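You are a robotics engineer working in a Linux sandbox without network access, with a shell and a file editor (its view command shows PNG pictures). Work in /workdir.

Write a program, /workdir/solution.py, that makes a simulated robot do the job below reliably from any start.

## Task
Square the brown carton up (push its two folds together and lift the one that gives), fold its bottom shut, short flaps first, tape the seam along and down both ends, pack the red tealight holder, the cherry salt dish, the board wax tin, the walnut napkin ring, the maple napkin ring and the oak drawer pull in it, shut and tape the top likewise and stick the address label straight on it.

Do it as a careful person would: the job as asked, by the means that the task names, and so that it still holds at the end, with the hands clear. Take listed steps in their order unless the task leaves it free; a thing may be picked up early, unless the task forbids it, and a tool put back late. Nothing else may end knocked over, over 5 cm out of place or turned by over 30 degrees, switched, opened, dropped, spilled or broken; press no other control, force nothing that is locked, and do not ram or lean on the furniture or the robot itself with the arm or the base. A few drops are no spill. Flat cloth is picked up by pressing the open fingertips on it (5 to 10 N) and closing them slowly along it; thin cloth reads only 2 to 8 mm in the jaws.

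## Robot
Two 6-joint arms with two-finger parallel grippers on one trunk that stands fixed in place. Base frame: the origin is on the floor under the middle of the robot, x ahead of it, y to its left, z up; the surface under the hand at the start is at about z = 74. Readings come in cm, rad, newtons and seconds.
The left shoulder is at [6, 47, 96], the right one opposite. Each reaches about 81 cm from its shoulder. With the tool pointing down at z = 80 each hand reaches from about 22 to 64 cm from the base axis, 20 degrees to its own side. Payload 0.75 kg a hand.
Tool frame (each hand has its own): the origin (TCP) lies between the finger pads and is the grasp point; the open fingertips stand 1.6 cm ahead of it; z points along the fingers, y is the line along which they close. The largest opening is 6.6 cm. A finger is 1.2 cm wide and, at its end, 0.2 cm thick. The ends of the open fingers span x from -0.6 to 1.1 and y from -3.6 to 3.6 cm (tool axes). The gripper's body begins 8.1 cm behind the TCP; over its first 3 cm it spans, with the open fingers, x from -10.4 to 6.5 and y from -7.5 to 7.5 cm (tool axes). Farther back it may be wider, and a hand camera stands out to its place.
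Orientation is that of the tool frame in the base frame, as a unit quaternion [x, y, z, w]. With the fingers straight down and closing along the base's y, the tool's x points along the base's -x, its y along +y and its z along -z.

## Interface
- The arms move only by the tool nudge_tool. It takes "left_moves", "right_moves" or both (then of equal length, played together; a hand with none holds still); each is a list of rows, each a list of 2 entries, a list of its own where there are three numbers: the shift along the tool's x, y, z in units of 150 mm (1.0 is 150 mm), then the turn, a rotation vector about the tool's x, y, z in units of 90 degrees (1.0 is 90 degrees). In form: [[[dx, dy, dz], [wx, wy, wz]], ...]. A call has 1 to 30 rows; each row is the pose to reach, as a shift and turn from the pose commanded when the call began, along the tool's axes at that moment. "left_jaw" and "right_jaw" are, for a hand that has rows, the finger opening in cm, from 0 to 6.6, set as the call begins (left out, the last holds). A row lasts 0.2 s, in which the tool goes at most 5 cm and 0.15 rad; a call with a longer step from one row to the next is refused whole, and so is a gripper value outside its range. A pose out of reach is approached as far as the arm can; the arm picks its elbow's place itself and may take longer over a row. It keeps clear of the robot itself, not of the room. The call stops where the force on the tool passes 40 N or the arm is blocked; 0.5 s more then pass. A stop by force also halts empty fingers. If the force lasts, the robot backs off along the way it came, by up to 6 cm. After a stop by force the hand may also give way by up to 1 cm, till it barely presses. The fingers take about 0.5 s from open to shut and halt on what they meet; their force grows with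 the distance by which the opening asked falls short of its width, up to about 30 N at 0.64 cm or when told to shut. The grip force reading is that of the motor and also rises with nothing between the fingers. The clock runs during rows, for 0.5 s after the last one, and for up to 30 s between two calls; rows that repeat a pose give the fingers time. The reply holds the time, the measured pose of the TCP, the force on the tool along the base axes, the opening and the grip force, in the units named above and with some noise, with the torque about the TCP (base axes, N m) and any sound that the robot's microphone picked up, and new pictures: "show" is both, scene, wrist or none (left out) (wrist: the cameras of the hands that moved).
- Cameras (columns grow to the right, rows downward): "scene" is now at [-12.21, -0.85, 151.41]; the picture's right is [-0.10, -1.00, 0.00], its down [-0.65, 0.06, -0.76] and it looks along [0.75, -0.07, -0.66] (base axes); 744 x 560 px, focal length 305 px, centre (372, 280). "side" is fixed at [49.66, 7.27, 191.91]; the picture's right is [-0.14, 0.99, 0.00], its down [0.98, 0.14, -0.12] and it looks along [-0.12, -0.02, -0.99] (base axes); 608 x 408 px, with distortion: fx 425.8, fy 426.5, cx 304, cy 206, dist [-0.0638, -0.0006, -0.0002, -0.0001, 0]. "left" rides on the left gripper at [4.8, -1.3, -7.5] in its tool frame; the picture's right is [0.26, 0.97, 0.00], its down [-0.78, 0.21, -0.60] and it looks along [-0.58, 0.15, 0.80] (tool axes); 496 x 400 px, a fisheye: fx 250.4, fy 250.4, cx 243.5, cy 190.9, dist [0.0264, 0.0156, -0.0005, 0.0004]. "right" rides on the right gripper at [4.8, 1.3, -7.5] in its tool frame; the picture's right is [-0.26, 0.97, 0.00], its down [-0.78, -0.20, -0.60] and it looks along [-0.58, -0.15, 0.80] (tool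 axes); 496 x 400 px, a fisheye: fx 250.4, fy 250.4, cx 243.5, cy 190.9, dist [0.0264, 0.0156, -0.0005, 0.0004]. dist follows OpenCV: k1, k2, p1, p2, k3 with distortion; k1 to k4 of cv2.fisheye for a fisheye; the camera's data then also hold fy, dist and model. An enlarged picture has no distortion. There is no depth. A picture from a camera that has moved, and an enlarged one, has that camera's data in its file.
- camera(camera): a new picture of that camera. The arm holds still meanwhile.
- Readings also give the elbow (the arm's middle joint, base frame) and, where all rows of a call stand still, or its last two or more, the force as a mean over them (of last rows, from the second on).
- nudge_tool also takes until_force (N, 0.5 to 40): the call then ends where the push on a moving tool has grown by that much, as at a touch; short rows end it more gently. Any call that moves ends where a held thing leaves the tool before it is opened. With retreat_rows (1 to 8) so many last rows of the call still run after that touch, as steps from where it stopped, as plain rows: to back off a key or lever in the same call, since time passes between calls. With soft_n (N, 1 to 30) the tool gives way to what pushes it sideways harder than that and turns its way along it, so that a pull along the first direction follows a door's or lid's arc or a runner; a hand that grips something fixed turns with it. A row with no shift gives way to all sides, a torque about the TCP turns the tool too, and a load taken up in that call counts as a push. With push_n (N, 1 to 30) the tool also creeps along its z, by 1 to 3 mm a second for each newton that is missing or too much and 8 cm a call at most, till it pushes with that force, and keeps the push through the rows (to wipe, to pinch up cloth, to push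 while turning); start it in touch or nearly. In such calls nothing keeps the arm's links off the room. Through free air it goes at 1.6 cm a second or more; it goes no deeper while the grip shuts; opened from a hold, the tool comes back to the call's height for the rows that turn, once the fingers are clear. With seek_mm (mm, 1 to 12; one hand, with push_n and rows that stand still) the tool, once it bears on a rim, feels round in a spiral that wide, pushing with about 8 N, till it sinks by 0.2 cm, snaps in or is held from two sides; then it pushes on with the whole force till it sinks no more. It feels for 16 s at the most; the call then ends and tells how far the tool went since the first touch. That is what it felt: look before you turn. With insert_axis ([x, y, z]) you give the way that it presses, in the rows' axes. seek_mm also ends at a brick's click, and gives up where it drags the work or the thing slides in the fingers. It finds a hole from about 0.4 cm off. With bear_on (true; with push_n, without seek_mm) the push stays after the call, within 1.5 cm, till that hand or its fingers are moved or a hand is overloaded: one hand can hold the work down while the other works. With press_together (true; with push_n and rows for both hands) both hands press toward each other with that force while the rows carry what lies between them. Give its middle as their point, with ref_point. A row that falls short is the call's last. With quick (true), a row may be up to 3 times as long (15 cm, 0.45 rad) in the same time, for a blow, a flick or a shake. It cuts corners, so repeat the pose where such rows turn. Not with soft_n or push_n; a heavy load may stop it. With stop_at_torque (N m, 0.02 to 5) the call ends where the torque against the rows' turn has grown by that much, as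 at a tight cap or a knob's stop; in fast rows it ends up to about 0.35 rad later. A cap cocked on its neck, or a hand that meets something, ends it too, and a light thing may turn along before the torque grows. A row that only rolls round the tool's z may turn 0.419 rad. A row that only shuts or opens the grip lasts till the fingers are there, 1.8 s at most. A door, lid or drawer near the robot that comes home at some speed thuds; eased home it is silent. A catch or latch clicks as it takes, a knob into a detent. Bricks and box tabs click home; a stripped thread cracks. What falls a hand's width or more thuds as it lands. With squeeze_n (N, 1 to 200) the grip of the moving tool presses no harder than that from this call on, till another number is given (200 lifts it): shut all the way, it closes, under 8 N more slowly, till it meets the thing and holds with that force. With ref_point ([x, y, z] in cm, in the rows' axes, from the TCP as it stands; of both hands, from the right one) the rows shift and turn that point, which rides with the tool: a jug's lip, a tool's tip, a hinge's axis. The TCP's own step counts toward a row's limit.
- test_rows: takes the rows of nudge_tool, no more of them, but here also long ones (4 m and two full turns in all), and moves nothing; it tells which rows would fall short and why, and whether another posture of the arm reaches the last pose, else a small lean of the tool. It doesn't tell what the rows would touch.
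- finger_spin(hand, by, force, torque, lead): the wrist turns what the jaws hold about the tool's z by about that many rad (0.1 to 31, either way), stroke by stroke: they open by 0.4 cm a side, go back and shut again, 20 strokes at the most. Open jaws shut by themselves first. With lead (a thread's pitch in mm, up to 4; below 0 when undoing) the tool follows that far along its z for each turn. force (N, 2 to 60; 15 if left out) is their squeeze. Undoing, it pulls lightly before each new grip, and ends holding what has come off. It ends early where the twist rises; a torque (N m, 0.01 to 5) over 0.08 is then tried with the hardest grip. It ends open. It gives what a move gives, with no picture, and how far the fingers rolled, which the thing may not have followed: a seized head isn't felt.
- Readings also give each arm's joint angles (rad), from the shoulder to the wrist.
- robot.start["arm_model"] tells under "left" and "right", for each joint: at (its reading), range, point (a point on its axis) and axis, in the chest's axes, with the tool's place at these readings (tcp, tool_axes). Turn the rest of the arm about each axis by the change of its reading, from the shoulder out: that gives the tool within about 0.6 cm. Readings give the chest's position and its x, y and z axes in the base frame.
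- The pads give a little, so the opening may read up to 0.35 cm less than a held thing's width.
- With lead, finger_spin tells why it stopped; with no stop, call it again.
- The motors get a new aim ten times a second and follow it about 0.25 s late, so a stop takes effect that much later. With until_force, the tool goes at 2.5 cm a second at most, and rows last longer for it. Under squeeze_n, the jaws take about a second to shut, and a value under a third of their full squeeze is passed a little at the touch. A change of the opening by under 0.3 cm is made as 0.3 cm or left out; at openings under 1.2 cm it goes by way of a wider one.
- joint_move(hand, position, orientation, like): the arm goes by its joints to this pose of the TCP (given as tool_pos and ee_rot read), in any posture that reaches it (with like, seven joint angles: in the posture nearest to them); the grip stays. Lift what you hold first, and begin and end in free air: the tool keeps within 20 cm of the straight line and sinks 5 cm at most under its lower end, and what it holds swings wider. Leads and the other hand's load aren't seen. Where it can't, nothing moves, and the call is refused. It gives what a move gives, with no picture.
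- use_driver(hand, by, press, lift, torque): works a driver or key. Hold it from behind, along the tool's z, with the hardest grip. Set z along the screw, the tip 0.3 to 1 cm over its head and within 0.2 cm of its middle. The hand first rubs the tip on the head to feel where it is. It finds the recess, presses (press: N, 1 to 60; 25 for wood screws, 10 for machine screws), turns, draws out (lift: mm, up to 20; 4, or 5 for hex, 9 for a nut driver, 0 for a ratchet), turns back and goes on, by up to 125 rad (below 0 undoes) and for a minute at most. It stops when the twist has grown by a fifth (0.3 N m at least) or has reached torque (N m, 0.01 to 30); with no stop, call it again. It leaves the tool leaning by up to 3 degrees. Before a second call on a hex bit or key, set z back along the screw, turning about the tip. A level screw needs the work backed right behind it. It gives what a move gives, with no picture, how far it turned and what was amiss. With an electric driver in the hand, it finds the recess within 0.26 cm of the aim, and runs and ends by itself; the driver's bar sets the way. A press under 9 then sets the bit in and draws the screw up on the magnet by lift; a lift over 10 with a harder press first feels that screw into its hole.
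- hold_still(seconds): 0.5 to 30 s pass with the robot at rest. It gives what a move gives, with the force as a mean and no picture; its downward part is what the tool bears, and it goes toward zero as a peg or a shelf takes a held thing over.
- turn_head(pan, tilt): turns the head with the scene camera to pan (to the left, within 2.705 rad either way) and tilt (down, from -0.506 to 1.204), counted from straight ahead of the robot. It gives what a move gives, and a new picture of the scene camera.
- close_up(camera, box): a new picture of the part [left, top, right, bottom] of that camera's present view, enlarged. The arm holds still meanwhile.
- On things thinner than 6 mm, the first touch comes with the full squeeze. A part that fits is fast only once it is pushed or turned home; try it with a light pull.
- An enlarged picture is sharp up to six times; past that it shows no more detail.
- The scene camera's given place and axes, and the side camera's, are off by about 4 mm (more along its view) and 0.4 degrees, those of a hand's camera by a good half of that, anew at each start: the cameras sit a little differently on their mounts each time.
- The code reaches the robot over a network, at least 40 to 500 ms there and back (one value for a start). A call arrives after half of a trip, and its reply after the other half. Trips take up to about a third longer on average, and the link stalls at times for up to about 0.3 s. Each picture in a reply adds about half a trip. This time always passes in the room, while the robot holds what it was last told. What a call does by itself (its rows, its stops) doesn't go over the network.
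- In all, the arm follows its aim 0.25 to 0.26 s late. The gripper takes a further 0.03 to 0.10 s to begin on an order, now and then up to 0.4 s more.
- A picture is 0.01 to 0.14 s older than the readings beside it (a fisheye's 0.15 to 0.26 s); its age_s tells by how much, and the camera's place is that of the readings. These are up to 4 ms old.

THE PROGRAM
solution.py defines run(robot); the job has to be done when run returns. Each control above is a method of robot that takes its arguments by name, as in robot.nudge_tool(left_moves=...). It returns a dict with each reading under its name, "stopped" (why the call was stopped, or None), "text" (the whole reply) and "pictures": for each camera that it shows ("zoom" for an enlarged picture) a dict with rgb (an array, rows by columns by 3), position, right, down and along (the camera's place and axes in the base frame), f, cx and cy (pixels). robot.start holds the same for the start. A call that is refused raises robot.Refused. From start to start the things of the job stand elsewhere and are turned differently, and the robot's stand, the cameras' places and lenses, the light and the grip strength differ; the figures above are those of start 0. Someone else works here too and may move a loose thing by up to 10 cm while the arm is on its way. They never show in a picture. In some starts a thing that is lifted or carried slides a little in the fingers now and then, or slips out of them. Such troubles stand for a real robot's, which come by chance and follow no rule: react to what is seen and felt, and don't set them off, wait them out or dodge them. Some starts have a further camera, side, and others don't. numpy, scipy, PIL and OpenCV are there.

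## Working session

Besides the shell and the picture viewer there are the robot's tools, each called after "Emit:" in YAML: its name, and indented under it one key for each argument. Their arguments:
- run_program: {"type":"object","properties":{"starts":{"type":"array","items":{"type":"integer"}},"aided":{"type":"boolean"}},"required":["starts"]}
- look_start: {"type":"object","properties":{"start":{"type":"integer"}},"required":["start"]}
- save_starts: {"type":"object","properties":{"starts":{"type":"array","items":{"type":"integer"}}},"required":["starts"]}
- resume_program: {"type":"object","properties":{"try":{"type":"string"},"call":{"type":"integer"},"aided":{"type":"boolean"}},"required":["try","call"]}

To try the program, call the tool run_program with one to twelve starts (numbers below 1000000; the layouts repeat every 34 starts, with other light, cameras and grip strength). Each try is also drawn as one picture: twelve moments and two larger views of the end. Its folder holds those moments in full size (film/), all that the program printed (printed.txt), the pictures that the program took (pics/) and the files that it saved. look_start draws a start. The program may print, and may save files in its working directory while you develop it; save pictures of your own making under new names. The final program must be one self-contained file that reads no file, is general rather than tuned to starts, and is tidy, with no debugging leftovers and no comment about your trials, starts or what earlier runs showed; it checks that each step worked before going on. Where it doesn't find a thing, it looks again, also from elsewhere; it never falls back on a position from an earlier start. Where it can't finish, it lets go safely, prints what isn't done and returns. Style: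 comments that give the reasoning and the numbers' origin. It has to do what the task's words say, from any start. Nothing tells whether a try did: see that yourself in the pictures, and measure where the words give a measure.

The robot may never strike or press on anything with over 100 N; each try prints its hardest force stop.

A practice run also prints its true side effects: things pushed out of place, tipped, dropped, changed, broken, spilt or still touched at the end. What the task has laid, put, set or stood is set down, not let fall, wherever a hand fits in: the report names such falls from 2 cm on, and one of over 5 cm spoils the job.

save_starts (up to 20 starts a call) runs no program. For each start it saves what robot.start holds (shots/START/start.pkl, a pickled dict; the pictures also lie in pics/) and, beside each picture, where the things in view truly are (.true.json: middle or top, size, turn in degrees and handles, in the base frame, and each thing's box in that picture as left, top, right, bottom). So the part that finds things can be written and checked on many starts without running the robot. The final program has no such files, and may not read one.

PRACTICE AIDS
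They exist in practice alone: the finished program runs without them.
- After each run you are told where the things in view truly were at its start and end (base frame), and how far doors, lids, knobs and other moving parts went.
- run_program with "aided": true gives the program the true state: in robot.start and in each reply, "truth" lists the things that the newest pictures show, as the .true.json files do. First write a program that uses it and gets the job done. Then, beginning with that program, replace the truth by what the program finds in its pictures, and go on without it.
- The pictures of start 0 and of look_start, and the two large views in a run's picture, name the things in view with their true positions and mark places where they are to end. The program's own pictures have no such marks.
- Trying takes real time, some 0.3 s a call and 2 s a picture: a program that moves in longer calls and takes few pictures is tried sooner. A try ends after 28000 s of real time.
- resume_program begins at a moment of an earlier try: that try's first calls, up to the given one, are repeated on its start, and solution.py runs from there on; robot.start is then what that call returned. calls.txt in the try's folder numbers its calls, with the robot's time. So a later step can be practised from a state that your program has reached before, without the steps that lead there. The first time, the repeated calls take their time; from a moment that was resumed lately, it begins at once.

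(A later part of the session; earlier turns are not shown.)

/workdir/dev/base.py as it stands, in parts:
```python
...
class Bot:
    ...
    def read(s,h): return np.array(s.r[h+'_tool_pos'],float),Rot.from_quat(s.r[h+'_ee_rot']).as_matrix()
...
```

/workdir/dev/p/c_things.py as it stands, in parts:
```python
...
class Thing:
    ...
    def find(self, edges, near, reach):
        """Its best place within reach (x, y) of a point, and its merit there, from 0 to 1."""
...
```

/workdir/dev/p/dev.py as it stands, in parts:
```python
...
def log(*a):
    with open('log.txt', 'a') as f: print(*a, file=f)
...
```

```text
truly, parts that move: brown carton front bottom flap turns from 90 (shut) to 0 (open) degrees: 0 at the start, -4.5 to 90.5 on the way, 90 at the end; brown carton left bottom flap turns from 90 (shut) to 0 (open) degrees: 0 at the start, 0 to 148.6 on the way, 89.7 at the end; brown carton back bottom flap turns from 90 (shut) to 0 (open) degrees: 0 at the start, -6.6 to 90.4 on the way, 90 at the end; brown carton left wall turns from 90 (shut) to 0 (open) degrees: 2 at the start, 2 to 135 on the way, 90.6 at the end; brown carton back wall turns from 90 (shut) to 0 (open) degrees: 178 at the start, 45 to 178 on the way, 89.4 at the end; brown carton left top flap turns from 90 (shut) to 0 (open) degrees: 0 at the start, 0 to 138.8 on the way, 89.9 at the end; brown carton front top flap turns from 90 (shut) to 0 (open) degrees: 0 at the start, -85.8 to 90.3 on the way, 90.2 at the end; brown carton back top flap turns from 90 (shut) to 0 (open) degrees: 0 at the start, -86.5 to 90.3 on the way, 90.2 at the end
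Trouble with turning it over: a hand fell short of its way.
The carton is packed, taped and labelled.

start 55: the program ran to its end; ended at 1015 s after 425 calls; force stops 0; side effects: none; picture: runs/104_start55/film.png
truly, at the start (base frame, cm): brown carton middle [38.0, -4.9, 74.2], turned -64.0 degrees; red tealight holder middle [66.1, 24.7, 76.9], turned -108.0 degrees; brown carton inside top [34.0, -6.9, 82.3], turned -64.0 degrees; cherry salt dish middle [46.9, 21.7, 76.7], turned -108.0 degrees; board wax tin middle [63.4, 16.3, 76.3], turned -108.0 degrees; walnut napkin ring middle [49.6, 30.1, 76.7], turned -108.0 degrees; maple napkin ring middle [55.1, 19.0, 76.7], turned -108.0 degrees; oak drawer pull middle [57.9, 27.4, 76.9], turned -108.0 degrees; address label middle [43.0, -56.5, 81.5], turned -94.0 degrees; brown carton left bottom flap middle [28.8, -6.1, 74.8], turned to 0.0 degrees (shut 90.0, open 0.0); brown carton left wall middle [36.6, -2.2, 74.8], turned to 2.0 degrees (shut 90.0, open 0.0); brown carton front bottom flap middle [29.8, -9.0, 74.2], turned to 0.0 degrees (shut 90.0, open 0.0); order board middle [56.5, 23.2, 74.6], turned -108.0 degrees; brown carton back bottom flap middle [36.9, -23.3, 75.1], turned to 0.0 degrees (shut 90.0, open 0.0); brown carton left top flap middle [44.5, 1.6, 74.8], turned to 0.0 degrees (shut 90.0, open 0.0); brown carton back wall middle [45.0, -19.3, 75.1], turned to 178.0 degrees (shut 90.0, open 0.0)
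truly, at the end (base frame, cm): brown carton middle [32.3, -7.7, 79.2], turned 152.0 degrees; red tealight holder middle [36.8, 3.8, 76.3], turned -115.0 degrees; brown carton inside top [36.1, -0.5, 74.8], turned 152.0 degrees; cherry salt dish middle [35.2, -5.0, 76.0], turned -104.0 degrees; board wax tin middle [31.4, 5.7, 75.9], turned 43.0 degrees; walnut napkin ring middle [45.4, -1.5, 76.2], turned -99.0 degrees; maple napkin ring middle [42.2, -7.5, 76.2], turned -116.0 degrees; oak drawer pull middle [26.6, 0.5, 76.5], turned -23.0 degrees; address label middle [34.4, -4.0, 84.5], turned 64.0 degrees; red tape gun middle [42.2, -38.7, 76.9], turned 1.0 degrees; label feeder middle [46.3, -56.8, 77.7], turned -94.0 degrees
truly, parts that move: brown carton left bottom flap turns from 90 (shut) to 0 (open) degrees: 0 at the start, 0 to 148.7 on the way, 89.7 at the end; brown carton left wall turns from 90 (shut) to 0 (open) degrees: 2 at the start, 2 to 135 on the way, 90.5 at the end; brown carton front bottom flap turns from 90 (shut) to 0 (open) degrees: 0 at the start, -3.4 to 90.6 on the way, 90 at the end; brown carton back bottom flap turns from 90 (shut) to 0 (open) degrees: 0 at the start, -5.9 to 90.6 on the way, 90 at the end; brown carton left top flap turns from 90 (shut) to 0 (open) degrees: 0 at the start, 0 to 140.5 on the way, 90 at the end; brown carton back wall turns from 90 (shut) to 0 (open) degrees: 178 at the start, 45 to 178 on the way, 89.5 at the end; brown carton front top flap turns from 90 (shut) to 0 (open) degrees: 0 at the start, -85.3 to 90.3 on the way, 90.2 at the end; brown carton back top flap turns from 90 (shut) to 0 (open) degrees: 0 at the start, -86.2 to 90.3 on the way, 90.2 at the end
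The carton is packed, taped and labelled.

start 57: the program ran to its end; ended at 918 s after 435 calls; force stops 0; side effects: none; picture: runs/104_start57/film.png
truly, at the start (base frame, cm): brown carton middle [38.2, -0.6, 74.2], turned -1.0 degrees; red tealight holder middle [54.5, 32.3, 76.9], turned -120.0 degrees; brown carton inside top [38.1, -5.1, 82.3], turned -1.0 degrees; cherry salt dish middle [35.1, 33.3, 76.7], turned -120.0 degrees; board wax tin middle [50.1, 24.6, 76.3], turned -120.0 degrees; walnut napkin ring middle [39.5, 41.0, 76.7], turned -120.0 degrees; maple napkin ring middle [42.6, 29.0, 76.7], turned -120.0 degrees; oak drawer pull middle [47.0, 36.6, 76.9], turned -120.0 degrees; address label middle [56.0, -54.4, 81.5], turned -101.0 degrees; brown carton left bottom flap middle [35.0, -9.3, 74.8], turned to 0.0 degrees (shut 90.0, open 0.0); brown carton left wall middle [35.1, -0.6, 74.8], turned to 2.0 degrees (shut 90.0, open 0.0); brown carton front bottom flap middle [38.0, -9.8, 74.2], turned to 0.0 degrees (shut 90.0, open 0.0); brown carton left top flap middle [35.3, 8.2, 74.8], turned to 0.0 degrees (shut 90.0, open 0.0); brown carton front top flap middle [38.3, 8.5, 74.2], turned to 0.0 degrees (shut 90.0, open 0.0); order board middle [44.8, 32.8, 74.6], turned -120.0 degrees; brown carton back bottom flap middle [54.0, -10.1, 75.1], turned to 0.0 degrees (shut 90.0, open 0.0)
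truly, at the end (base frame, cm): brown carton middle [32.8, -6.9, 79.2], turned 151.0 degrees; red tealight holder middle [38.4, 4.9, 76.2], turned -114.0 degrees; brown carton inside top [36.7, 0.2, 74.8], turned 151.0 degrees; cherry salt dish middle [36.0, -3.2, 76.0], turned -154.0 degrees; board wax tin middle [32.1, 6.8, 75.9], turned -149.0 degrees; walnut napkin ring middle [45.9, -0.7, 76.2], turned -107.0 degrees; maple napkin ring middle [42.7, -6.7, 76.2], turned -146.0 degrees; oak drawer pull middle [27.2, 1.6, 76.5], turned -113.0 degrees; address label middle [34.5, -3.3, 84.5], turned 61.0 degrees; red tape gun middle [44.2, -37.4, 76.9], turned -1.0 degrees; order board middle [44.8, 32.8, 74.6], turned -120.0 degrees; label feeder middle [59.2, -55.1, 77.7], turned -101.0 degrees
truly, parts that move: brown carton left bottom flap turns from 90 (shut) to 0 (open) degrees: 0 at the start, 0 to 153.2 on the way, 89.7 at the end; brown carton left wall turns from 90 (shut) to 0 (open) degrees: 2 at the start, 2 to 135 on the way, 89 at the end; brown carton front bottom flap turns from 90 (shut) to 0 (open) degrees: 0 at the start, -1 to 90.4 on the way, 90 at the end; brown carton left top flap turns from 90 (shut) to 0 (open) degrees: 0 at the start, 0 to 140.5 on the way, 90 at the end; brown carton front top flap turns from 90 (shut) to 0 (open) degrees: 0 at the start, -86.5 to 90.3 on the way, 90.3 at the end; brown carton back bottom flap turns from 90 (shut) to 0 (open) degrees: 0 at the start, -5.9 to 90.4 on the way, 90 at the end; brown carton back top flap turns from 90 (shut) to 0 (open) degrees: 0 at the start, -86.6 to 90.3 on the way, 90.2 at the end; brown carton back wall turns from 90 (shut) to 0 (open) degrees: 178 at the start, 45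 to 178 on the way, 91 at the end
The tape gun has left the fingers before it was laid down.
The carton is packed, taped and labelled.

start 58: the program ran to its end; ended at 971 s after 442 calls; force stops 0; side effects: none; picture: runs/104_start58/film.png
truly, at the start (base frame, cm): brown carton middle [36.0, 13.1, 74.2], turned -107.0 degrees; red tealight holder middle [36.4, 35.4, 76.9], turned 138.0 degrees; brown carton inside top [31.8, 14.4, 82.3], turned -107.0 degrees; cherry salt dish middle [41.5, 54.2, 76.7], turned 138.0 degrees; board wax tin middle [29.8, 41.3, 76.3], turned 138.0 degrees; walnut napkin ring middle [48.0, 48.3, 76.7], turned 138.0 degrees; maple napkin ring middle [35.6, 47.7, 76.7], turned 138.0 degrees; oak drawer pull middle [42.2, 41.8, 76.9], turned 138.0 degrees; address label middle [41.5, -43.4, 81.5], turned -79.0 degrees; brown carton back wall middle [31.3, -2.2, 75.1], turned to 178.0 degrees (shut 90.0, open 0.0); brown carton back bottom flap middle [22.6, 0.5, 75.1], turned to 0.0 degrees (shut 90.0, open 0.0); brown carton back top flap middle [40.1, -4.9, 75.1], turned to 0.0 degrees (shut 90.0, open 0.0); brown carton front bottom flap middle [27.3, 15.8, 74.2], turned to 0.0 degrees (shut 90.0, open 0.0); brown carton left wall middle [36.9, 16.0, 74.8], turned to 2.0 degrees (shut 90.0, open 0.0); brown carton left bottom flap middle [28.6, 18.6, 74.8], turned to 0.0 degrees (shut 90.0, open 0.0); brown carton front top flap middle [44.8, 10.4, 74.2], turned to 0.0 degrees (shut 90.0, open 0.0)
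truly, at the end (base frame, cm): brown carton middle [33.2, -5.2, 79.2], turned 152.0 degrees; red tealight holder middle [38.9, 6.6, 76.2], turned 154.0 degrees; brown carton inside top [37.0, 2.1, 74.8], turned 152.0 degrees; cherry salt dish middle [36.4, -2.4, 76.0], turned 139.0 degrees; board wax tin middle [32.4, 8.4, 75.9], turned 151.0 degrees; walnut napkin ring middle [46.4, 1.1, 76.2], turned 136.0 degrees; maple napkin ring middle [43.2, -4.8, 76.2], turned 152.0 degrees; oak drawer pull middle [27.6, 3.4, 76.5], turned 143.0 degrees; address label middle [35.2, -1.5, 84.5], turned 65.0 degrees; order board middle [38.9, 44.8, 74.6], turned 138.0 degrees; label feeder middle [44.7, -42.8, 77.7], turned -79.0 degrees; red tape gun middle [36.1, -22.2, 76.9], turned -7.0 degrees; brown carton right top flap middle [30.7, 5.3, 83.9], turned to 90.0 degrees (shut 90.0, open 0.0); brown carton right wall middle [27.1, 7.2, 79.2], turned to 90.4 degrees (shut 90.0, open 0.0)
truly, parts that move: brown carton back wall turns from 90 (shut) to 0 (open) degrees: 178 at the start, 45 to 178 on the way, 89.6 at the end; brown carton back bottom flap turns from 90 (shut) to 0 (open) degrees: 0 at the start, -5.6 to 90.6 on the way, 90 at the end; brown carton back top flap turns from 90 (shut) to 0 (open) degrees: 0 at the start, -88.1 to 90.3 on the way, 90.2 at the end; brown carton front bottom flap turns from 90 (shut) to 0 (open) degrees: 0 at the start, -4 to 90.6 on the way, 90 at the end; brown carton left wall turns from 90 (shut) to 0 (open) degrees: 2 at the start, 2 to 96.7 on the way, 90.4 at the end; brown carton left bottom flap turns from 90 (shut) to 0 (open) degrees: 0 at the start, 0 to 151.1 on the way, 89.7 at the end; brown carton front top flap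 turns from 90 (shut) to 0 (open) degrees: 0 at the start, -95.3 to 90.3 on the way, 90.2 at the end; brown carton left top flap turns from 90 (shut) to 0 (open) degrees: 0 at the start, 0 to 140.5 on the way, 90 at the end
The carton is packed, taped and labelled.

start 59: the program ran to its end; ended at 901 s after 407 calls; force stops 0; side effects: none; picture: runs/104_start59/film.png
truly, at the start (base frame, cm): red tealight holder middle [55.4, 25.1, 76.9], turned 166.0 degrees; brown carton inside top [41.2, 6.9, 82.3], turned -121.0 degrees; cherry salt dish middle [51.0, 44.1, 76.7], turned 166.0 degrees; board wax tin middle [46.8, 27.2, 76.3], turned 166.0 degrees; walnut napkin ring middle [59.6, 42.0, 76.7], turned 166.0 degrees; maple napkin ring middle [48.9, 35.7, 76.7], turned 166.0 degrees; oak drawer pull middle [57.5, 33.6, 76.9], turned 166.0 degrees; address label middle [49.3, -51.0, 81.5], turned -74.0 degrees; brown carton back wall middle [36.7, -9.1, 75.1], turned to 178.0 degrees (shut 90.0, open 0.0); brown carton back bottom flap middle [28.9, -4.3, 75.1], turned to 0.0 degrees (shut 90.0, open 0.0); brown carton back top flap middle [44.5, -13.8, 75.1], turned to 0.0 degrees (shut 90.0, open 0.0); brown carton front bottom flap middle [37.2, 9.3, 74.2], turned to 0.0 degrees (shut 90.0, open 0.0); brown carton left bottom flap middle [39.1, 11.7, 74.8], turned to 0.0 degrees (shut 90.0, open 0.0); brown carton left wall middle [46.6, 7.2, 74.8], turned to 2.0 degrees (shut 90.0, open 0.0); brown carton front top flap middle [52.9, -0.1, 74.2], turned to 0.0 degrees (shut 90.0, open 0.0); brown carton left top flap middle [54.1, 2.6, 74.8], turned to 0.0 degrees (shut 90.0, open 0.0)
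truly, at the end (base frame, cm): brown carton middle [31.3, -7.8, 79.2], turned 150.0 degrees; red tealight holder middle [36.7, 3.5, 76.2], turned 152.0 degrees; brown carton inside top [35.3, -0.6, 74.8], turned 150.0 degrees; cherry salt dish middle [34.1, -4.9, 76.0], turned 167.0 degrees; board wax tin middle [31.0, 5.8, 75.9], turned 166.0 degrees; walnut napkin ring middle [44.7, -1.9, 76.2], turned 166.0 degrees; maple napkin ring middle [41.2, -7.8, 76.2], turned 173.0 degrees; oak drawer pull middle [26.0, 1.0, 76.5], turned -128.0 degrees; address label middle [33.1, -4.1, 84.6], turned 62.0 degrees; red tape gun middle [44.3, -28.1, 76.9], turned -14.0 degrees; label feeder middle [52.4, -50.1, 77.7], turned -74.0 degrees; order board middle [53.2, 34.6, 74.6], turned 166.0 degrees; brown carton front top flap middle [33.3, -4.2, 84.3], turned to 90.2 degrees (shut 90.0, open 0.0)
truly, parts that move: brown carton back wall turns from 90 (shut) to 0 (open) degrees: 178 at the start, 45 to 178 on the way, 89.9 at the end; brown carton back bottom flap turns from 90 (shut) to 0 (open) degrees: 0 at the start, -6.4 to 90.6 on the way, 90 at the end; brown carton back top flap turns from 90 (shut) to 0 (open) degrees: 0 at the start, -86.4 to 90.3 on the way, 90.2 at the end; brown carton front bottom flap turns from 90 (shut) to 0 (open) degrees: 0 at the start, -3.6 to 90.5 on the way, 90 at the end; brown carton left bottom flap turns from 90 (shut) to 0 (open) degrees: 0 at the start, 0 to 148.7 on the way, 89.7 at the end; brown carton left wall turns from 90 (shut) to 0 (open) degrees: 2 at the start, 2 to 135 on the way, 90.1 at the end; brown carton front top flap turns from 90 (shut) to 0 (open) degrees: 0 at the start, -85.6 to 90.3 on the way, 90.2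 at the end; brown carton left top flap turns from 90 (shut) to 0 (open) degrees: 0 at the start, 0 to 140.7 on the way, 90 at the end
The carton is packed, taped and labelled.

start 61: the program ran to its end; ended at 972 s after 421 calls; force stops 0; side effects: none; picture: runs/104_start61/film.png
truly, at the start (base frame, cm): brown carton middle [37.0, 18.4, 74.2], turned -89.0 degrees; red tealight holder middle [51.9, 47.2, 76.9], turned -100.0 degrees; brown carton inside top [32.6, 18.3, 82.3], turned -89.0 degrees; cherry salt dish middle [33.3, 41.6, 76.7], turned -100.0 degrees; board wax tin middle [50.4, 38.5, 76.3], turned -100.0 degrees; walnut napkin ring middle [34.8, 50.3, 76.7], turned -100.0 degrees; maple napkin ring middle [41.8, 40.1, 76.7], turned -100.0 degrees; oak drawer pull middle [43.4, 48.7, 76.9], turned -100.0 degrees; address label middle [49.7, -41.0, 81.5], turned -90.0 degrees; brown carton back bottom flap middle [28.3, 2.2, 75.1], turned to 0.0 degrees (shut 90.0, open 0.0); brown carton back wall middle [37.4, 2.4, 75.1], turned to 178.0 degrees (shut 90.0, open 0.0); brown carton front bottom flap middle [27.9, 18.2, 74.2], turned to 0.0 degrees (shut 90.0, open 0.0); brown carton back top flap middle [46.5, 2.6, 75.1], turned to 0.0 degrees (shut 90.0, open 0.0); brown carton left bottom flap middle [28.2, 21.2, 74.8], turned to 0.0 degrees (shut 90.0, open 0.0); brown carton left wall middle [37.0, 21.4, 74.8], turned to 2.0 degrees (shut 90.0, open 0.0); brown carton front top flap middle [46.2, 18.6, 74.2], turned to 0.0 degrees (shut 90.0, open 0.0)
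truly, at the end (base frame, cm): brown carton middle [31.8, -8.1, 79.2], turned 149.0 degrees; red tealight holder middle [38.4, 3.6, 76.2], turned -119.0 degrees; brown carton inside top [36.1, -1.1, 74.8], turned 149.0 degrees; cherry salt dish middle [34.9, -4.2, 75.8], turned -82.0 degrees; board wax tin middle [31.9, 5.6, 75.9], turned -99.0 degrees; walnut napkin ring middle [45.3, -2.5, 76.2], turned -93.0 degrees; maple napkin ring middle [41.4, -8.1, 76.2], turned -70.0 degrees; oak drawer pull middle [26.8, 0.8, 76.5], turned -99.0 degrees; address label middle [34.0, -4.6, 84.5], turned 59.0 degrees; order board middle [42.6, 44.4, 74.6], turned -100.0 degrees; red tape gun middle [43.0, -26.9, 76.9], turned 0.0 degrees; label feeder middle [53.0, -41.0, 77.7], turned -90.0 degrees; brown carton front top flap middle [33.9, -4.6, 84.3], turned to 90.2 degrees (shut 90.0, open 0.0)
truly, parts that move: brown carton back bottom flap turns from 90 (shut) to 0 (open) degrees: 0 at the start, -4.9 to 90.4 on the way, 90 at the end; brown carton back wall turns from 90 (shut) to 0 (open) degrees: 178 at the start, 45 to 178 on the way, 90.2 at the end; brown carton front bottom flap turns from 90 (shut) to 0 (open) degrees: 0 at the start, -3.5 to 90.4 on the way, 90 at the end; brown carton back top flap turns from 90 (shut) to 0 (open) degrees: 0 at the start, -87.2 to 90.3 on the way, 90.2 at the end; brown carton left bottom flap turns from 90 (shut) to 0 (open) degrees: 0 at the start, 0 to 151.1 on the way, 89.7 at the end; brown carton left wall turns from 90 (shut) to 0 (open) degrees: 2 at the start, 2 to 135 on the way, 89.8 at the end; brown carton front top flap turns from 90 (shut) to 0 (open) degrees: 0 at the start, -85.5 to 90.3 on the way, 90.2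 at the end; brown carton left top flap turns from 90 (shut) to 0 (open) degrees: 0 at the start, 0 to 138.7 on the way, 90 at the end
The carton is packed, taped and labelled.
```

```bash
cd /workdir; cp -r dev/p dev/p_104; python3 dev/t2.py 104 2>&1 | cut -c1-150; grep -h -A2 RETRY runs/104_*/log.txt | cut -c1-220; grep -B8 RETRY runs/104_start54/log.txt | cut -c1-200; python3 - <<'E'
import re,glob
for f in sorted(glob.glob('runs/104_*/log.txt')):
    t=open(f).read(); i=t.find('== pack')
    g=re.findall(r'^ +teal.*',t[:i],re.M)[-1]; t=t[i:]
    a=re.findall(r'short 149: t (\S+ \S+)',t); b=re.findall(r'short free: t (\S+ \S+)',t); c=re.findall(r'long \(35, (\d+)',t)
    print(f.split('/')[1],*a,'|',*b,'|',c[-1:] and c[-1],'|',*re.findall(r'(?:wax|napk|draw)\((\S+?),',g))
E
```

```text
104_40 G33 t3 +0.1 far -0.0r +0.2r +0.3r w2.31 r | top -8.8,+0.5 rr| near +0.4 l3 +0.5,-1.0r  +0.7,-4.5rr 
104_40 G33 t3 +0.4 far +0.4r +0.6r +0.7r w2.31 r | top -9.0,-0.1 r | near -0.1 l2 -0.1,-1.0r  -0.5,-4.5rr 
104_43 G24 t4 +0.2 far -0.2r -0.1r +0.3r w2.46 r | top -9.1,+0.5 rr| near +0.5 l4 +0.3,-1.7r  +0.2,-5.2rr 
104_43 G24 t4 +0.4 far +0.3r +0.5r +0.4r w2.48 r | top -9.2,-0.3 rr| near -0.1 l3 -0.3,-1.4r  -0.2,-4.8r  
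104_46 G33 t4 +0.7 far +0.3r +0.6r +0.9r w2.31 r | top -9.1,+0.7 rr| near +0.8 l6 +0.7,-1.2r  +0.6,-4.6rr 
104_46 G33 t4 +0.1 far +0.0r +0.5r +0.4r w2.3 r | top -9.0,-0.1 rr| near +0.2 l3 +0.2,-0.9   +0.5,-4.4rr 
104_49 G20 t8 +0.4 far +0.4r +0.0r +0.3r w2.55 r | top -8.8,+0.6 rr| near +0.5 l7 +0.3,-1.3r  +0.2,-5.0rr 
104_49 G20 t9 +0.4 far +0.2r +0.1r +0.3r w2.55 r | top -9.2,-0.5 rr| near -0.4 l5 -0.7,-1.3r  -0.3,-4.8rr 
104_51 G27 t3 +0.2 far +0.1r +0.2r +0.7r w2.4 r | top -8.9,+0.2 rr| near +0.4 l2 +0.3,-1.4r  +0.6,-5.0rr 
104_51 G26 t4 -0.0 far -0.0r +0.1r +0.7r w2.4 r | top -8.8,+0.5 r | near +0.4 l3 +0.5,-1.4r  +0.4,-4.8rr 
104_52 G21 t10 +0.2 far -0.2r -0.0r +0.2r w2.54 r | top -9.1,+0.4 rr| near +0.4 l8 +0.2,-1.8r  +0.4,-5.1rr 
104_52 G21 t10 +0.4 far +0.4r +0.1r +0.1r w2.52 r | top -8.9,+0.1 rr| near -0.2 l7 -0.7,-1.6r  -0.1,-5.0rr 
104_54 G22 t11 +0.5 far +0.4r +0.4r +0.3r w2.55 r | top -9.0,+0.4 rr| near +0.1 l8 +0.1,-1.7r  +0.2,-5.1r  
104_54 G22 t11 +0.2 far -0.1r -0.4r -0.3r w2.55 r | top -9.0,-0.4 rr| near -0.4 l5 -0.5,-1.6r  -0.1,-5.2rSr 
104_55 G23 t4 +0.5 far +0.2r +0.3r +0.5r w2.48 r | top -8.9,+0.3 rr| near +0.3 l4 +0.0,-1.5r  +0.2,-4.9rr 
104_55 G24 t4 +0.2 far -0.1r -0.2r -0.0r w2.48 r | top -8.8,-0.4 rr| near -0.4 l2 -0.8,-1.8r  -0.4,-5.0rSr 
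104_57 G33 t1 +0.3 far +0.0r +0.4r +0.5r w2.29 r | top -8.4,+1.3 rr| near +1.1 l3 +1.0,-1.5r  +1.1,-5.1r  
104_57 G33 t2 +0.6 far +0.4r +0.6r +0.6r w2.29 r | top -9.1,+0.1 rr| near +0.1 l2 -0.0,-0.8r  -0.3,-4.3rr 
104_58 G33 t7 +0.5 far +0.1  +0.3r +0.8r w2.35 r | top -8.7,+0.7 rr| near +0.6 l8 +0.9,-1.3r  +1.0,-5.2r  
104_58 G33 t4 +0.4 far +0.0r +0.6r +0.4r w2.31 r | top -9.4,+0.8 rr| near +0.6 l5 +1.0,-0.6r  +1.2,-4.3rr 
104_59 G33 t3 +0.4 far +0.0r +0.5r +0.7r w2.31 r | top -8.7,+0.6 rr| near +0.7 l4 +0.7,-1.1r  +0.6,-4.7r  
104_59 G33 t3 +0.2 far +0.2r +0.5r +0.5r w2.31 r | top -9.3,+0.2 rr| near +0.2 l2 +0.0,-0.8r  +0.1,-4.5r  
104_61 G21 t8 +0.5 far +0.1r -0.1r +0.2r w2.53 r | top -8.7,+0.5 rr| near +0.4 l8 -0.1,-1.7r  -0.1,-5.0rr 
104_61 G21 t9 +0.3 far +0.0r +0.1r +0.4r w2.55 r | top -9.1,-0.3 rr| near -0.3 l7 -1.2,-1.8r  -0.4,-5.0rSr 
RETRY [197] a hand fell short of its way ['g', 'turn_over', 'retire', 'move', 'move']
[197] x | l tip=37.9,18.4,102.0 e=0.0,0.0,0.0 F=4,-1,-0 w=4.52 | r tip=40.8,-21.3,104.3 e=0.0,0.0,0.0 F=-1,0,-1 w=4.47
C 35.8,-1.0,13.1 y-30 t90 w91 b lnan rnan fnan bnan
--
RETRY gun slipped 374
  fallen [ 47.5 -21.8 338.5] 0.34
  fallen [ 45.  -28.1 156.4] 0.16
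  end [4 4 4 4 4 4 4 4 4 4 4 4 4 4 4 4 4]
== tape1 at call 182
free place 38.5 -1.0 -22 room 1.8
  [186] squeezed: l lag 0.0,-0.1,0.2 w 4.55 | r lag -0.0,-0.1,-0.1 w 4.52 | C 35.8,-1.0,13.1 y-30 t90 w91
  [188] set down: l lag -0.2,-0.1,0.2 w 4.55 | r lag 0.0,-0.2,0.0 w 4.5 | C 35.8,-1.0,13.1 y-30 t90 w91
  [192] squeezed: l lag 0.2,-0.0,0.2 w 4.47 | r lag 0.3,-0.1,-0.0 w 4.5 | C 35.8,-1.0,13.1 y-30 t90 w91
  [194] set down: l lag 0.0,-0.1,0.2 w 4.58 | r lag -0.0,-0.2,0.1 w 4.47 | C 35.8,-1.0,13.1 y-30 t90 w91
  [197] right hand out of reach, approached as far as the arm can: row 6 (row 6: the arm can't take that pose from this posture; short by 1.7 cm and 0.07 rad)
RETRY [197] a hand fell short of its way ['g', 'turn_over', 'retire', 'move', 'move']
104_start40 l141 r144 | l86 r88 | 8 | -7.2 8.7 8.4 -8.9
104_start43 l141 r144 | l86 r88 | 8 | -7.1 8.7 8.8 -8.9
104_start46 l141 r144 | l86 r88 | 8 | -7.3 8.8 8.6 -8.9
104_start49 l141 r144 | l85 r87 | 8 | -7.0 8.5 8.4 -8.9
104_start51 l141 r144 | l86 r88 | 8 | -7.0 8.7 8.5 -8.8
104_start52 l141 r144 | l86 r88 | 8 | -7.4 8.5 8.8 -8.9
104_start54 l139 r144 | l84 r88 | 8 | -6.9 6.8 8.7 -9.0
104_start55 l140 r144 | l85 r88 | 8 | -7.1 8.7 8.5 -8.9
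104_start57 l140 r144 | l85 r87 | 8 | -7.1 8.5 8.7 -8.7
104_start58 l140 r144 | l85 r88 | 8 | -7.1 8.8 8.6 -8.9
104_start59 l141 r144 | l85 r88 | 8 | -7.1 8.6 8.4 -9.0
104_start61 l139 r144 | l84 r88 | 8 | -7.0 8.7 8.2 -8.8
```

```bash
cd /workdir/dev/p; cat f_turn.py; sed -n 75,281p e_square.py
```

```text
# ---------------------------------------------------------------------------------------------
# Turning the carton: first onto its top flaps, later over onto its taped bottom
# ---------------------------------------------------------------------------------------------

ON_FLAPS, UPRIGHT = HEIGHT / 2 + FLAP, HEIGHT / 2 + CARD / 2  # heights of the tube's middle


def flanks(middle, yaw, roll, tilt=0, gap=0, force=0, load=NONE):
    """Both hands against the long walls, tilted (alike, or each its own way) about their two tips.

    At roll 0 the tips are side by side, and the tilt raises the wrist.
    """
    e = heading(yaw)
    n = left_of(e)
    return [tip_at(middle + side * n * (WIDTH / 2 + CARD + gap),
                   turn(n, -roll) @ turn(e, side * angle) @ frame_zx(-side * n, -Z),
                   side * force * n + load) for side, angle in zip((1, -1), np.broadcast_to(tilt, 2))]


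class Turning(Step):
    SQUEEZE = 10  # lifts the carton by friction and doesn't dent it
    # Where the upright carton is held: so high and with the hands so tilted that they stay over the
    # deck and the neighbours, and still flat enough for the tips to grip.
    HIGH_UP, TILT = 9.2, 12

    def free_place(self, best_y, along=None, tilt=0, pull=0.15, drift=0):
        """Where the carton can stand: x, y, yaw. With along, the hands hold it that far from its middle.

        With the gun at an end wall, the right shoulder bears 10.5 of the 11.8 N m that stall it.
        That is near x = 36 with the seam at about -30 degrees, where both ends load it alike;
        farther out the carton has to stand more to the right. The pull says how much that counts,
        and the drift by how much the carton will turn before it is taped.
        """
        bench = self.bench
        spots = np.array(list(itertools.product(np.arange(35.5, 42), np.arange(-7.0, 7), [0])))
        points = rectangle(-11.4, 11.4, -8.4, 8.4, 0.5).mean(axis=1)[::2]
        if along is not None:
            points = np.concatenate([points] + [
                swept(flanks(vec(along, 0, self.HIGH_UP), 0, 0, tilt, gap), 4.5) for gap in (0, 2)])
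        beyond = spots[:, 0] - 36
        best_yaw = -30 - 0.4 * beyond + 0.3 * spots[:, 1] - drift
        options = []
        for yaw in range(-38, -11, 2):
            room = np.minimum(bench.room(placed(points, 0, 0, yaw) + spots[:, None]),
                              spots[:, 0] - bench.front - 6)
            off = np.abs(beyond) + np.abs(spots[:, 1] - best_y + 0.45 * beyond) + np.abs(yaw - best_yaw) / 2
            options += [(m, r, x, y, yaw) for m, r, (x, y, _) in zip(np.minimum(room, 1.5) - pull * off, room, spots)]
        for _, room, x, y, yaw in sorted(options, reverse=True):
            holding = flanks(vec(x, y, TABLE + self.HIGH_UP) + (along or 0) * heading(yaw), yaw, 0, tilt)
            if along is None or all(arm.postures(*pose[:2]) for arm, pose in zip(self.body.arms, holding)):
                log('free place', x, y, yaw, f'room {room:.1f}')
                return [x, y, yaw]
        raise Trouble('there is no place for the carton')

    def stand_on_top_flaps(self):
        """The left hand takes the lying carton by its uppermost bottom flap and hangs it upright."""
        body, left, lying = self.body, self.left, self.carton
        if lying.height:  # an earlier attempt has done it after all
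            return
        # Folding its flaps will turn the light carton to the left by a few degrees.
        standing = Carton(self.free_place(-2, drift=3) + [lying.corner] + [0] * 8, ON_FLAPS)
        along = HEIGHT / 2 + 5.2  # from the wall's middle to the grip, 3 cm in from the flap's edge
        grip = lying.panels()[2].mean(axis=0) - along * lying.n
        hang = standing.panels()[2].mean(axis=0) + along * Z
        # The hand comes from the left, where its arm is, and tilted, to keep its rail off the deck.
        flat = frame_zy(turn(Z, -30) @ lying.n, Z)
        R = turn(lying.e, -12) @ flat
        hung = (np.column_stack([standing.e, -Z, standing.n]) @
                np.column_stack([lying.e, lying.n, Z]).T @ flat)
        back = grip - 7 * R[:, 2]
        self.fly(left, (back + 14 * Z, R), left_jaw=5)
        body.go(left, [(back + 2 * Z, R), (back, R), (grip + 0.2 * Z, R)], step=2)
        body.jaws(left, 0, rows=5, squeeze_n=200)
        log_hand(self, 'gripped', left)
        if body.opening(left) < 0.15:
            body.jaws(left, 5)
            raise Trouble('the fingers missed the flap')
        left.load = [(-1.0 * Z, vec(0, 0, 9))]
        body.go(left, (grip + 14 * Z, R), step=1.5)
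        body.go(left, [(hang + 7 * Z, hung), (hang + 2 * Z, hung)], step=2, twist=0.1)
        left.load = []
        body.go(left, (hang - 0.2 * Z, hung, 1.5 * Z), step=0.6)
        log_hand(self, 'down', left)
        body.jaws(left, 4)
        clear = hang - 6 * hung[:, 2]
        body.go(left, [(clear, hung), (clear + 3 * Z + 10 * standing.n, hung)], step=2)
        self.bench.retire(left)
        self.bench.carton = standing
        self.bench.see_carton(shape=[3])

    def quarter_turn(self, grip, yaw, tilt, extent, goal, goal_yaw, goal_tilt):
        """Takes the carton between both hands, rolls it toward the robot and sets it down.

        The extent is how far the carton reaches from the grip: back, ahead and down. It stays
        just clear of the table all the way.
        """
        back, ahead, down = extent
        self.hands([flanks(grip, yaw, -90, tilt, gap) for gap in (2, 0)], step=1.2)
        self.hands([flanks(grip, yaw, -90, tilt, force=self.SQUEEZE)], hold=1)
        log_hand(self, 'squeezed', self.left, self.right)
        poses = []
        for share in np.linspace(0, 1, 10):
            roll = rad(90 * share)
            middle = level(grip + (goal - grip) * share) + (TABLE + 2 + back * np.sin(roll) + down * np.cos(roll)) * Z
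            poses.append(flanks(middle, yaw + (goal_yaw - yaw) * share, 90 * share - 90,
                                tilt * (1 - share) + goal_tilt * share ** 2, force=self.SQUEEZE))
        self.hands(poses, step=1.5, twist=0.09)
        self.hands([flanks(goal - 0.2 * Z, goal_yaw, 0, goal_tilt, force=self.SQUEEZE, load=Z)], step=0.6)
        log_hand(self, 'set down', self.left, self.right)
        self.hands([flanks(goal, goal_yaw, 0, goal_tilt, gap) for gap in (0, 2)], step=1)

    def turn_over(self):
        """Two quarter turns, with a rest on the end wall between them: the wrists can't roll more."""
        carton = self.carton
        if carton.height == UPRIGHT:
            return
        height, along = self.HIGH_UP, -2.5  # on its end, the carton is held well over its neighbours
        x, y, yaw = self.free_place(0, along, self.TILT, pull=0.02)
        half = LENGTH / 2 + CARD
        grip = carton.top - 4 * Z - along * carton.e
        for tilt in (vec(angle, 0) for angle in (0, -4, -8, -12)):  # brings the left wrist nearer
            above = flanks(grip + 9 * Z, carton.yaw, -90, tilt, 4)
            if self.left.ease(above[0], flanks(grip, carton.yaw, -90, tilt, 2)[0]) > 5:
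                break
        self.fly(self.right, (above[1][0] - 12 * carton.n + 4 * Z, above[1][1]), bend=-1)
        self.reach(above, left_jaw=4.5, right_jaw=4.5)
        rest_yaw = -15
        rest = vec(max(x - 3, self.bench.front + 6), (y + carton.centre[1]) / 2, TABLE + half - along)
        self.quarter_turn(grip, carton.yaw, tilt, (half - along, half + along, grip[2] - TABLE), rest, rest_yaw, 0)
        grip = rest + (height - 4) * heading(rest_yaw)
        self.hands([flanks(rest + 2.5 * Z, rest_yaw, 0, gap=2), flanks(grip + 2.5 * Z, rest_yaw, -90, gap=2)],
                   twist=0.14)
        goal = vec(x, y, TABLE + height) + along * heading(yaw)
        self.quarter_turn(grip, rest_yaw, 0, (height, 0, half - along), goal, yaw, self.TILT)
        self.bench.carton = Carton([x, y, yaw, 180 - carton.corner] + [0] * 4 + [90] * 4, UPRIGHT)
        self.hands([flanks(goal + 18 * Z, yaw, 0, 26, gap=5)], step=2.5)
        self.bench.retire()
        self.bench.see_carton(shape=[4, 5, 6, 7], reach=3, arm=self.left)

    def shunt(self):
        """Slides the upright carton by a long flap to where it can be both packed and taped."""
        body, left = self.body, self.left

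        def nipping(carton, up=0):  # 3 cm in from the flap's edge
            return tip_at(carton.top - 3 * carton.e + (WIDTH + CARD) / 2 * carton.n + (FLAP - 3 + up) * Z,
                          frame_zy(-Z, carton.n))

        place = self.free_place(0)
        for _ in range(3):
            here, there = self.carton, self.carton.changed([0, 1, 2], place)
            if np.abs(here.creases() - there.creases()).max() < 1:
                return
            self.fly(left, nipping(here, 9), left_jaw=5)
            body.go(left, nipping(here), step=1.5)
            body.jaws(left, 0, rows=5, squeeze_n=200)
            log_hand(self, 'nipped', left)
            body.go(left, nipping(there, 0.2), step=0.7, twist=0.03)
            log_hand(self, 'shunted', left)
            body.jaws(left, 5)
            self.rise(9, left)
            self.bench.retire(left)
            self.bench.carton = there
            self.bench.see_carton(shape=[4, 5, 6, 7], reach=3, arm=left)
                for fold, way, gap in zip(carton.creases()[::2], (carton.e, -carton.e), gaps)]

    def squeezing_place(self):
        """How to move the flat carton, by as little as will do, so that both hands fit beside it."""
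        bench, here = self.bench, self.carton.state[:3]
        outline = rectangle(-19, 19, -13.2, 13.2, 0.5).mean(axis=1)[::2]
        poses = self.fold_poses(Carton([0, 0, 0] + FLAT), (0.5, 2), 0.3)
        hands = swept(poses, 0) - TABLE * Z
        hands = hands[hands[:, 2] < 10]
        tips = np.array([(-20, 0, 0), (21.5, 0, 0)])
        yaws = [here[2]] + list(range(-114, -65, 6))
        spots = np.array(list(itertools.product(here[0] + np.arange(-15, 9), here[1] + np.arange(-12, 13), [0])))
        options = []
        for yaw in yaws:
            def at(points):
                return placed(points, 0, 0, yaw) + spots[:, None]

            room = np.min([bench.room(at(hands)), bench.room(at(outline)) + 1,
                           at(tips)[..., 0].min(axis=1) - bench.front - 1, spots[:, 0] - 31], axis=0)
            effort = np.hypot(*(spots[:, :2] - here[:2]).T) + 0.25 * abs(wrap(yaw - here[2]))
            merit = np.minimum(room, 2.2) - 0.04 * effort + 2.0 * (effort < 0.01) * (room > 0.9)
            options += [(m, r, x, y, yaw) for m, r, (x, y, _) in zip(merit, room, spots)]
        options.sort(reverse=True)
        tight = min(bench.room(placed(outline, *here)), 0.3) - 0.5
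        for _, room, *place in options[:1500]:
            change = np.r_[place[:2] - here[:2], wrap(place[2] - here[2])]
            poses = self.fold_poses(Carton(place + FLAT), (0.5, 2), 0.3)
            if (abs(wrap(place[2] + 90)) < 35 and
                    all(arm.ease(pose) > 10 for arm, pose in zip(self.body.arms, poses)) and
                    all(bench.room(placed(outline, *(here + change * i / 8))) > tight for i in range(1, 8))):
                log('place', here, change, f'room {room:.1f}')
                return change
        raise Trouble('there is no room for the hands beside the carton')

    def drag(self, change):
        """Slides and turns the flat carton under both hands, which grip card better than wood does."""
        carton = self.carton
        spots = [level(carton.centre + along * carton.e) + (TABLE + top) * Z
                 for along, top in ((-14.5, 0.8), (11, 1.15))]
        if spots[0][1] < spots[1][1] - 10:
            spots.reverse()

        def pressing(share, lift, force=0, rubbing=0):
            poses = []
            for arm, spot in zip(self.body.arms, spots):
                lever = turn(Z, change[2] * share) @ (spot - carton.centre)
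                way = level(change) + rad(change[2]) * left_of(lever)
                poses.append(poke(arm, carton.centre + lever + share * level(change) + lift * Z,
                                  force * Z - rubbing * way / max(np.linalg.norm(way), 2)))
            return poses

        self.reach(pressing(0, 10), left_jaw=0, right_jaw=0)
        self.hands([pressing(0, 1), pressing(0, 0, 7)], step=1.5, hold=1)
        self.hands([pressing(share, 0, 7, 4) for share in np.linspace(0, 1, 9)] + [pressing(1, 0, 7)],
                   step=1, hold=1)
        self.hands([pressing(1, 1), pressing(1, 10)], step=2)
        self.bench.retire()
        self.bench.carton = carton.changed([0, 1, 2], carton.state[:3] + change)

    def make_room(self):
        for _ in range(5):
            change = self.squeezing_place()
            if np.abs(change).max() < 0.01:
                return
            self.drag(change)
            self.bench.see_carton()

    def feel_table(self):
        """Sets both tips down beside the folds; the touch ties the calibration to the table."""
        body, gaps = self.body, (0.6, 1.8)
        self.reach(self.fold_poses(self.carton, gaps, 10), left_jaw=0, right_jaw=0)
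        self.hands([self.fold_poses(self.carton, gaps, height) for height in (3, 1.2)], step=1.5)
        heights = None
        for force in (2, 5, 8, 11):
            self.hands([self.fold_poses(self.carton, gaps, 0.2, force * Z)], step=0.4)
            before, heights = heights, np.array([lowest(*body.pose(arm)) - TABLE for arm in body.arms])
            if before is not None and np.all(before - heights < 0.06):
                break
        log('touch', force, heights)
        if np.abs(heights).max() > 0.5:  # the calibration is better than that
            return False
        self.bench.touches += [(arm, *body.joints(arm)) for arm in body.arms]
        self.bench.adjust()
        return True

    def corners(self):
        return [p + R @ CORNER for p, R in map(self.body.pose, self.body.arms)]

    def squeeze(self, height):
        """Pushes the folds together and lifts the right one. Tells whether the carton gave.

        The left tip stays on the table as a stop. The right one comes in clear of it, since a tip
        that is pushed over the table digs in, and meets its fold at the given height.
        """
        body, u = self.body, self.carton.e
        stop = self.corners()[0]
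        fold = level(stop) + TABLE * Z + (LENGTH + WIDTH) * u

        def right(gap, height, force=NONE):
            return chisel(fold + gap * u + height * Z, -u, self.TILT, force)

        aim = height
        for _ in range(3):
            body.go(self.right, [right(2.4, aim + 1.5), right(2, aim + 0.4)], step=0.8)
            aim -= self.corners()[1][2] - TABLE - height - 0.4
            body.go(self.right, right(0.9, aim), step=0.4)
            miss = self.corners()[1][2] - TABLE - height
            if abs(miss) < 0.12:
                break
            aim -= miss
        body.go(self.right, right(0, aim, 1.5 * u), step=0.4)
        log_fold(self, f'met {aim:.2f}')

        def pushing(force, angle):
            gap, lift = WIDTH * (np.cos(rad(angle)) - 1), WIDTH * np.sin(rad(angle - 2))
            diagonal = (LENGTH + WIDTH + gap) * u + lift * Z
            push = force * unit(diagonal)
            poses = chisel(stop, u, self.TILT, 7 * Z - push), right(gap, aim + lift, push - (angle == 2) * Z)
            return poses, np.linalg.norm(diagonal)

        for force, angle in ((18, 2), (18, 7), (18, 14), (16, 22), (14, 33)):
            poses, span = pushing(force, angle)
            self.hands([poses], step=0.5, hold=1)
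            log_fold(self, f'F{force} {angle}')
            left, right_corner = self.corners()
            spare = np.linalg.norm(right_corner - left) - span
            if spare < -0.9:  # a tip has slipped off
                return False
        if spare > 0.9:  # it has been lifted as a whole
            self.hands([pushing(force, angle)[0] for force, angle in ((8, 20), (6, 4), (0, 2))], step=0.8)
        return spare <= 0.9

    def open_up(self, goal):
        """Takes the right fold round the crease next to it, past square to the card's stop.

        The creases spring back by 45 degrees, so 135 leaves 90. Meanwhile both hands slide the
        carton to a goal (x, y, yaw). The left hand has to lean away from the rising wall, and it
        climbs the wall to keep its body over the goods.
        """
        left, right = self.corners()
        yaw = azimuth(right - left)
        end = vec(*goal[:2], 0) - LENGTH / 2 * heading(goal[2])

        def at(angle):
            share = np.interp(angle, [33, 65], [0, 1])
            u = heading(yaw + share * wrap(goal[2] - yaw))
            A = level(left + share * (end - left)) + (TABLE + CARD) * Z
            wall = u * np.cos(rad(angle)) + Z * np.sin(rad(angle))
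            C = A + LENGTH * u + WIDTH * wall
            diagonal = np.interp(angle, [33, 50, 90, 105], [12, 8, 5, 0]) * unit(C - A)
            down = np.interp(angle, [60, 85, 100, 135], [0, 12, 12, 8]) * Z
            climb_by = np.interp(angle, [50, 78], [0, 4])
            hold = A + climb_by * wall + np.interp(angle, [33, 40, 55], [0, 0.25, 0.3]) * (Z - u * (angle > 50))
            return (chisel(hold, u, np.interp(angle, [50, 78], [self.TILT, 30]), -(diagonal @ u) * u),
                    chisel(C, -u, self.TILT, diagonal + down))

        for angles in ((37, 41, 45, 50), (55, 60, 65, 70), (74, 78, 82, 86)):
            self.hands([at(angle) for angle in angles], step=1)
            log_fold(self, f'arc {angles[-1]}')
        p, R, _ = self.left.aim
        u = heading(goal[2])
        self.body.go(self.left, [(p - 2 * u + 2 * Z, R), (p - 10 * u + 14 * Z, R)], step=2)
        self.bench.retire(self.left)
        self.body.go(self.right, [at(angle)[1] for angle in range(90, 141, 5)], step=1)
        log_fold(self, 'arc 140')
        self.body.wait(12)
        self.body.go(self.right, [raised(at(angle)[1], 1.5) for angle in range(135, 85, -10)], step=1)
        self.body.shift(self.right, 4 * u + 6 * Z, step=1.5)
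        self.bench.retire(self.right)
        self.bench.carton = Carton([*goal, 90] + [0] * 8)

    def flatten(self):
        """Presses a half open carton flat again; the hands know their way only from there."""
        carton = self.carton
        top = carton.panels()[2].mean(axis=0) + CARD / 2 * Z

        def pressing(angle, lift=0, force=0):
            sweep = WIDTH * ((np.cos(rad(angle)) - np.cos(rad(carton.corner))) * carton.e +
                             (np.sin(rad(angle)) - np.sin(rad(carton.corner))) * Z)
            return poke(self.right, top + sweep + lift * Z, force * Z)

        self.fly(self.right, pressing(carton.corner, 8), right_jaw=0)
        self.body.go(self.right, [pressing(angle, 0, 4) for angle in np.linspace(carton.corner, 2, 8)] +
                     [pressing(2, 0, 20)], step=1, hold=10)
        self.body.go(self.right, pressing(2, 12), step=2)
        self.bench.retire(self.right)
        self.bench.carton = Carton([*(carton.creases()[0] + (LENGTH + WIDTH) / 2 * carton.e)[:2], carton.yaw] + FLAT)
        self.bench.see_carton(shape=[3], reach=4)

    def run(self):
        if self.carton.corner > 80:  # an earlier attempt has done it after all
            return
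        if self.carton.corner > 10:
            self.flatten()
        for height in (0.78, 0.65, 0.9, 0.7, 0.85):  # the right fold spans 0.55 to 1.15
            self.make_room()
            if self.feel_table() and self.squeeze(height + WIDTH * rad(self.carton.corner - 2)):
                break
            self.rise(10)
            self.bench.retire()
            self.bench.see_carton()
        else:
            raise Trouble("the carton didn't open")
        self.open_up((38, min(self.carton.centre[1] + 4, 7), -90))
        self.bench.see_carton(shape=[3], reach=4, arm=self.left)
        if self.carton.corner < 75:
            raise Trouble('the carton has sprung back')
```

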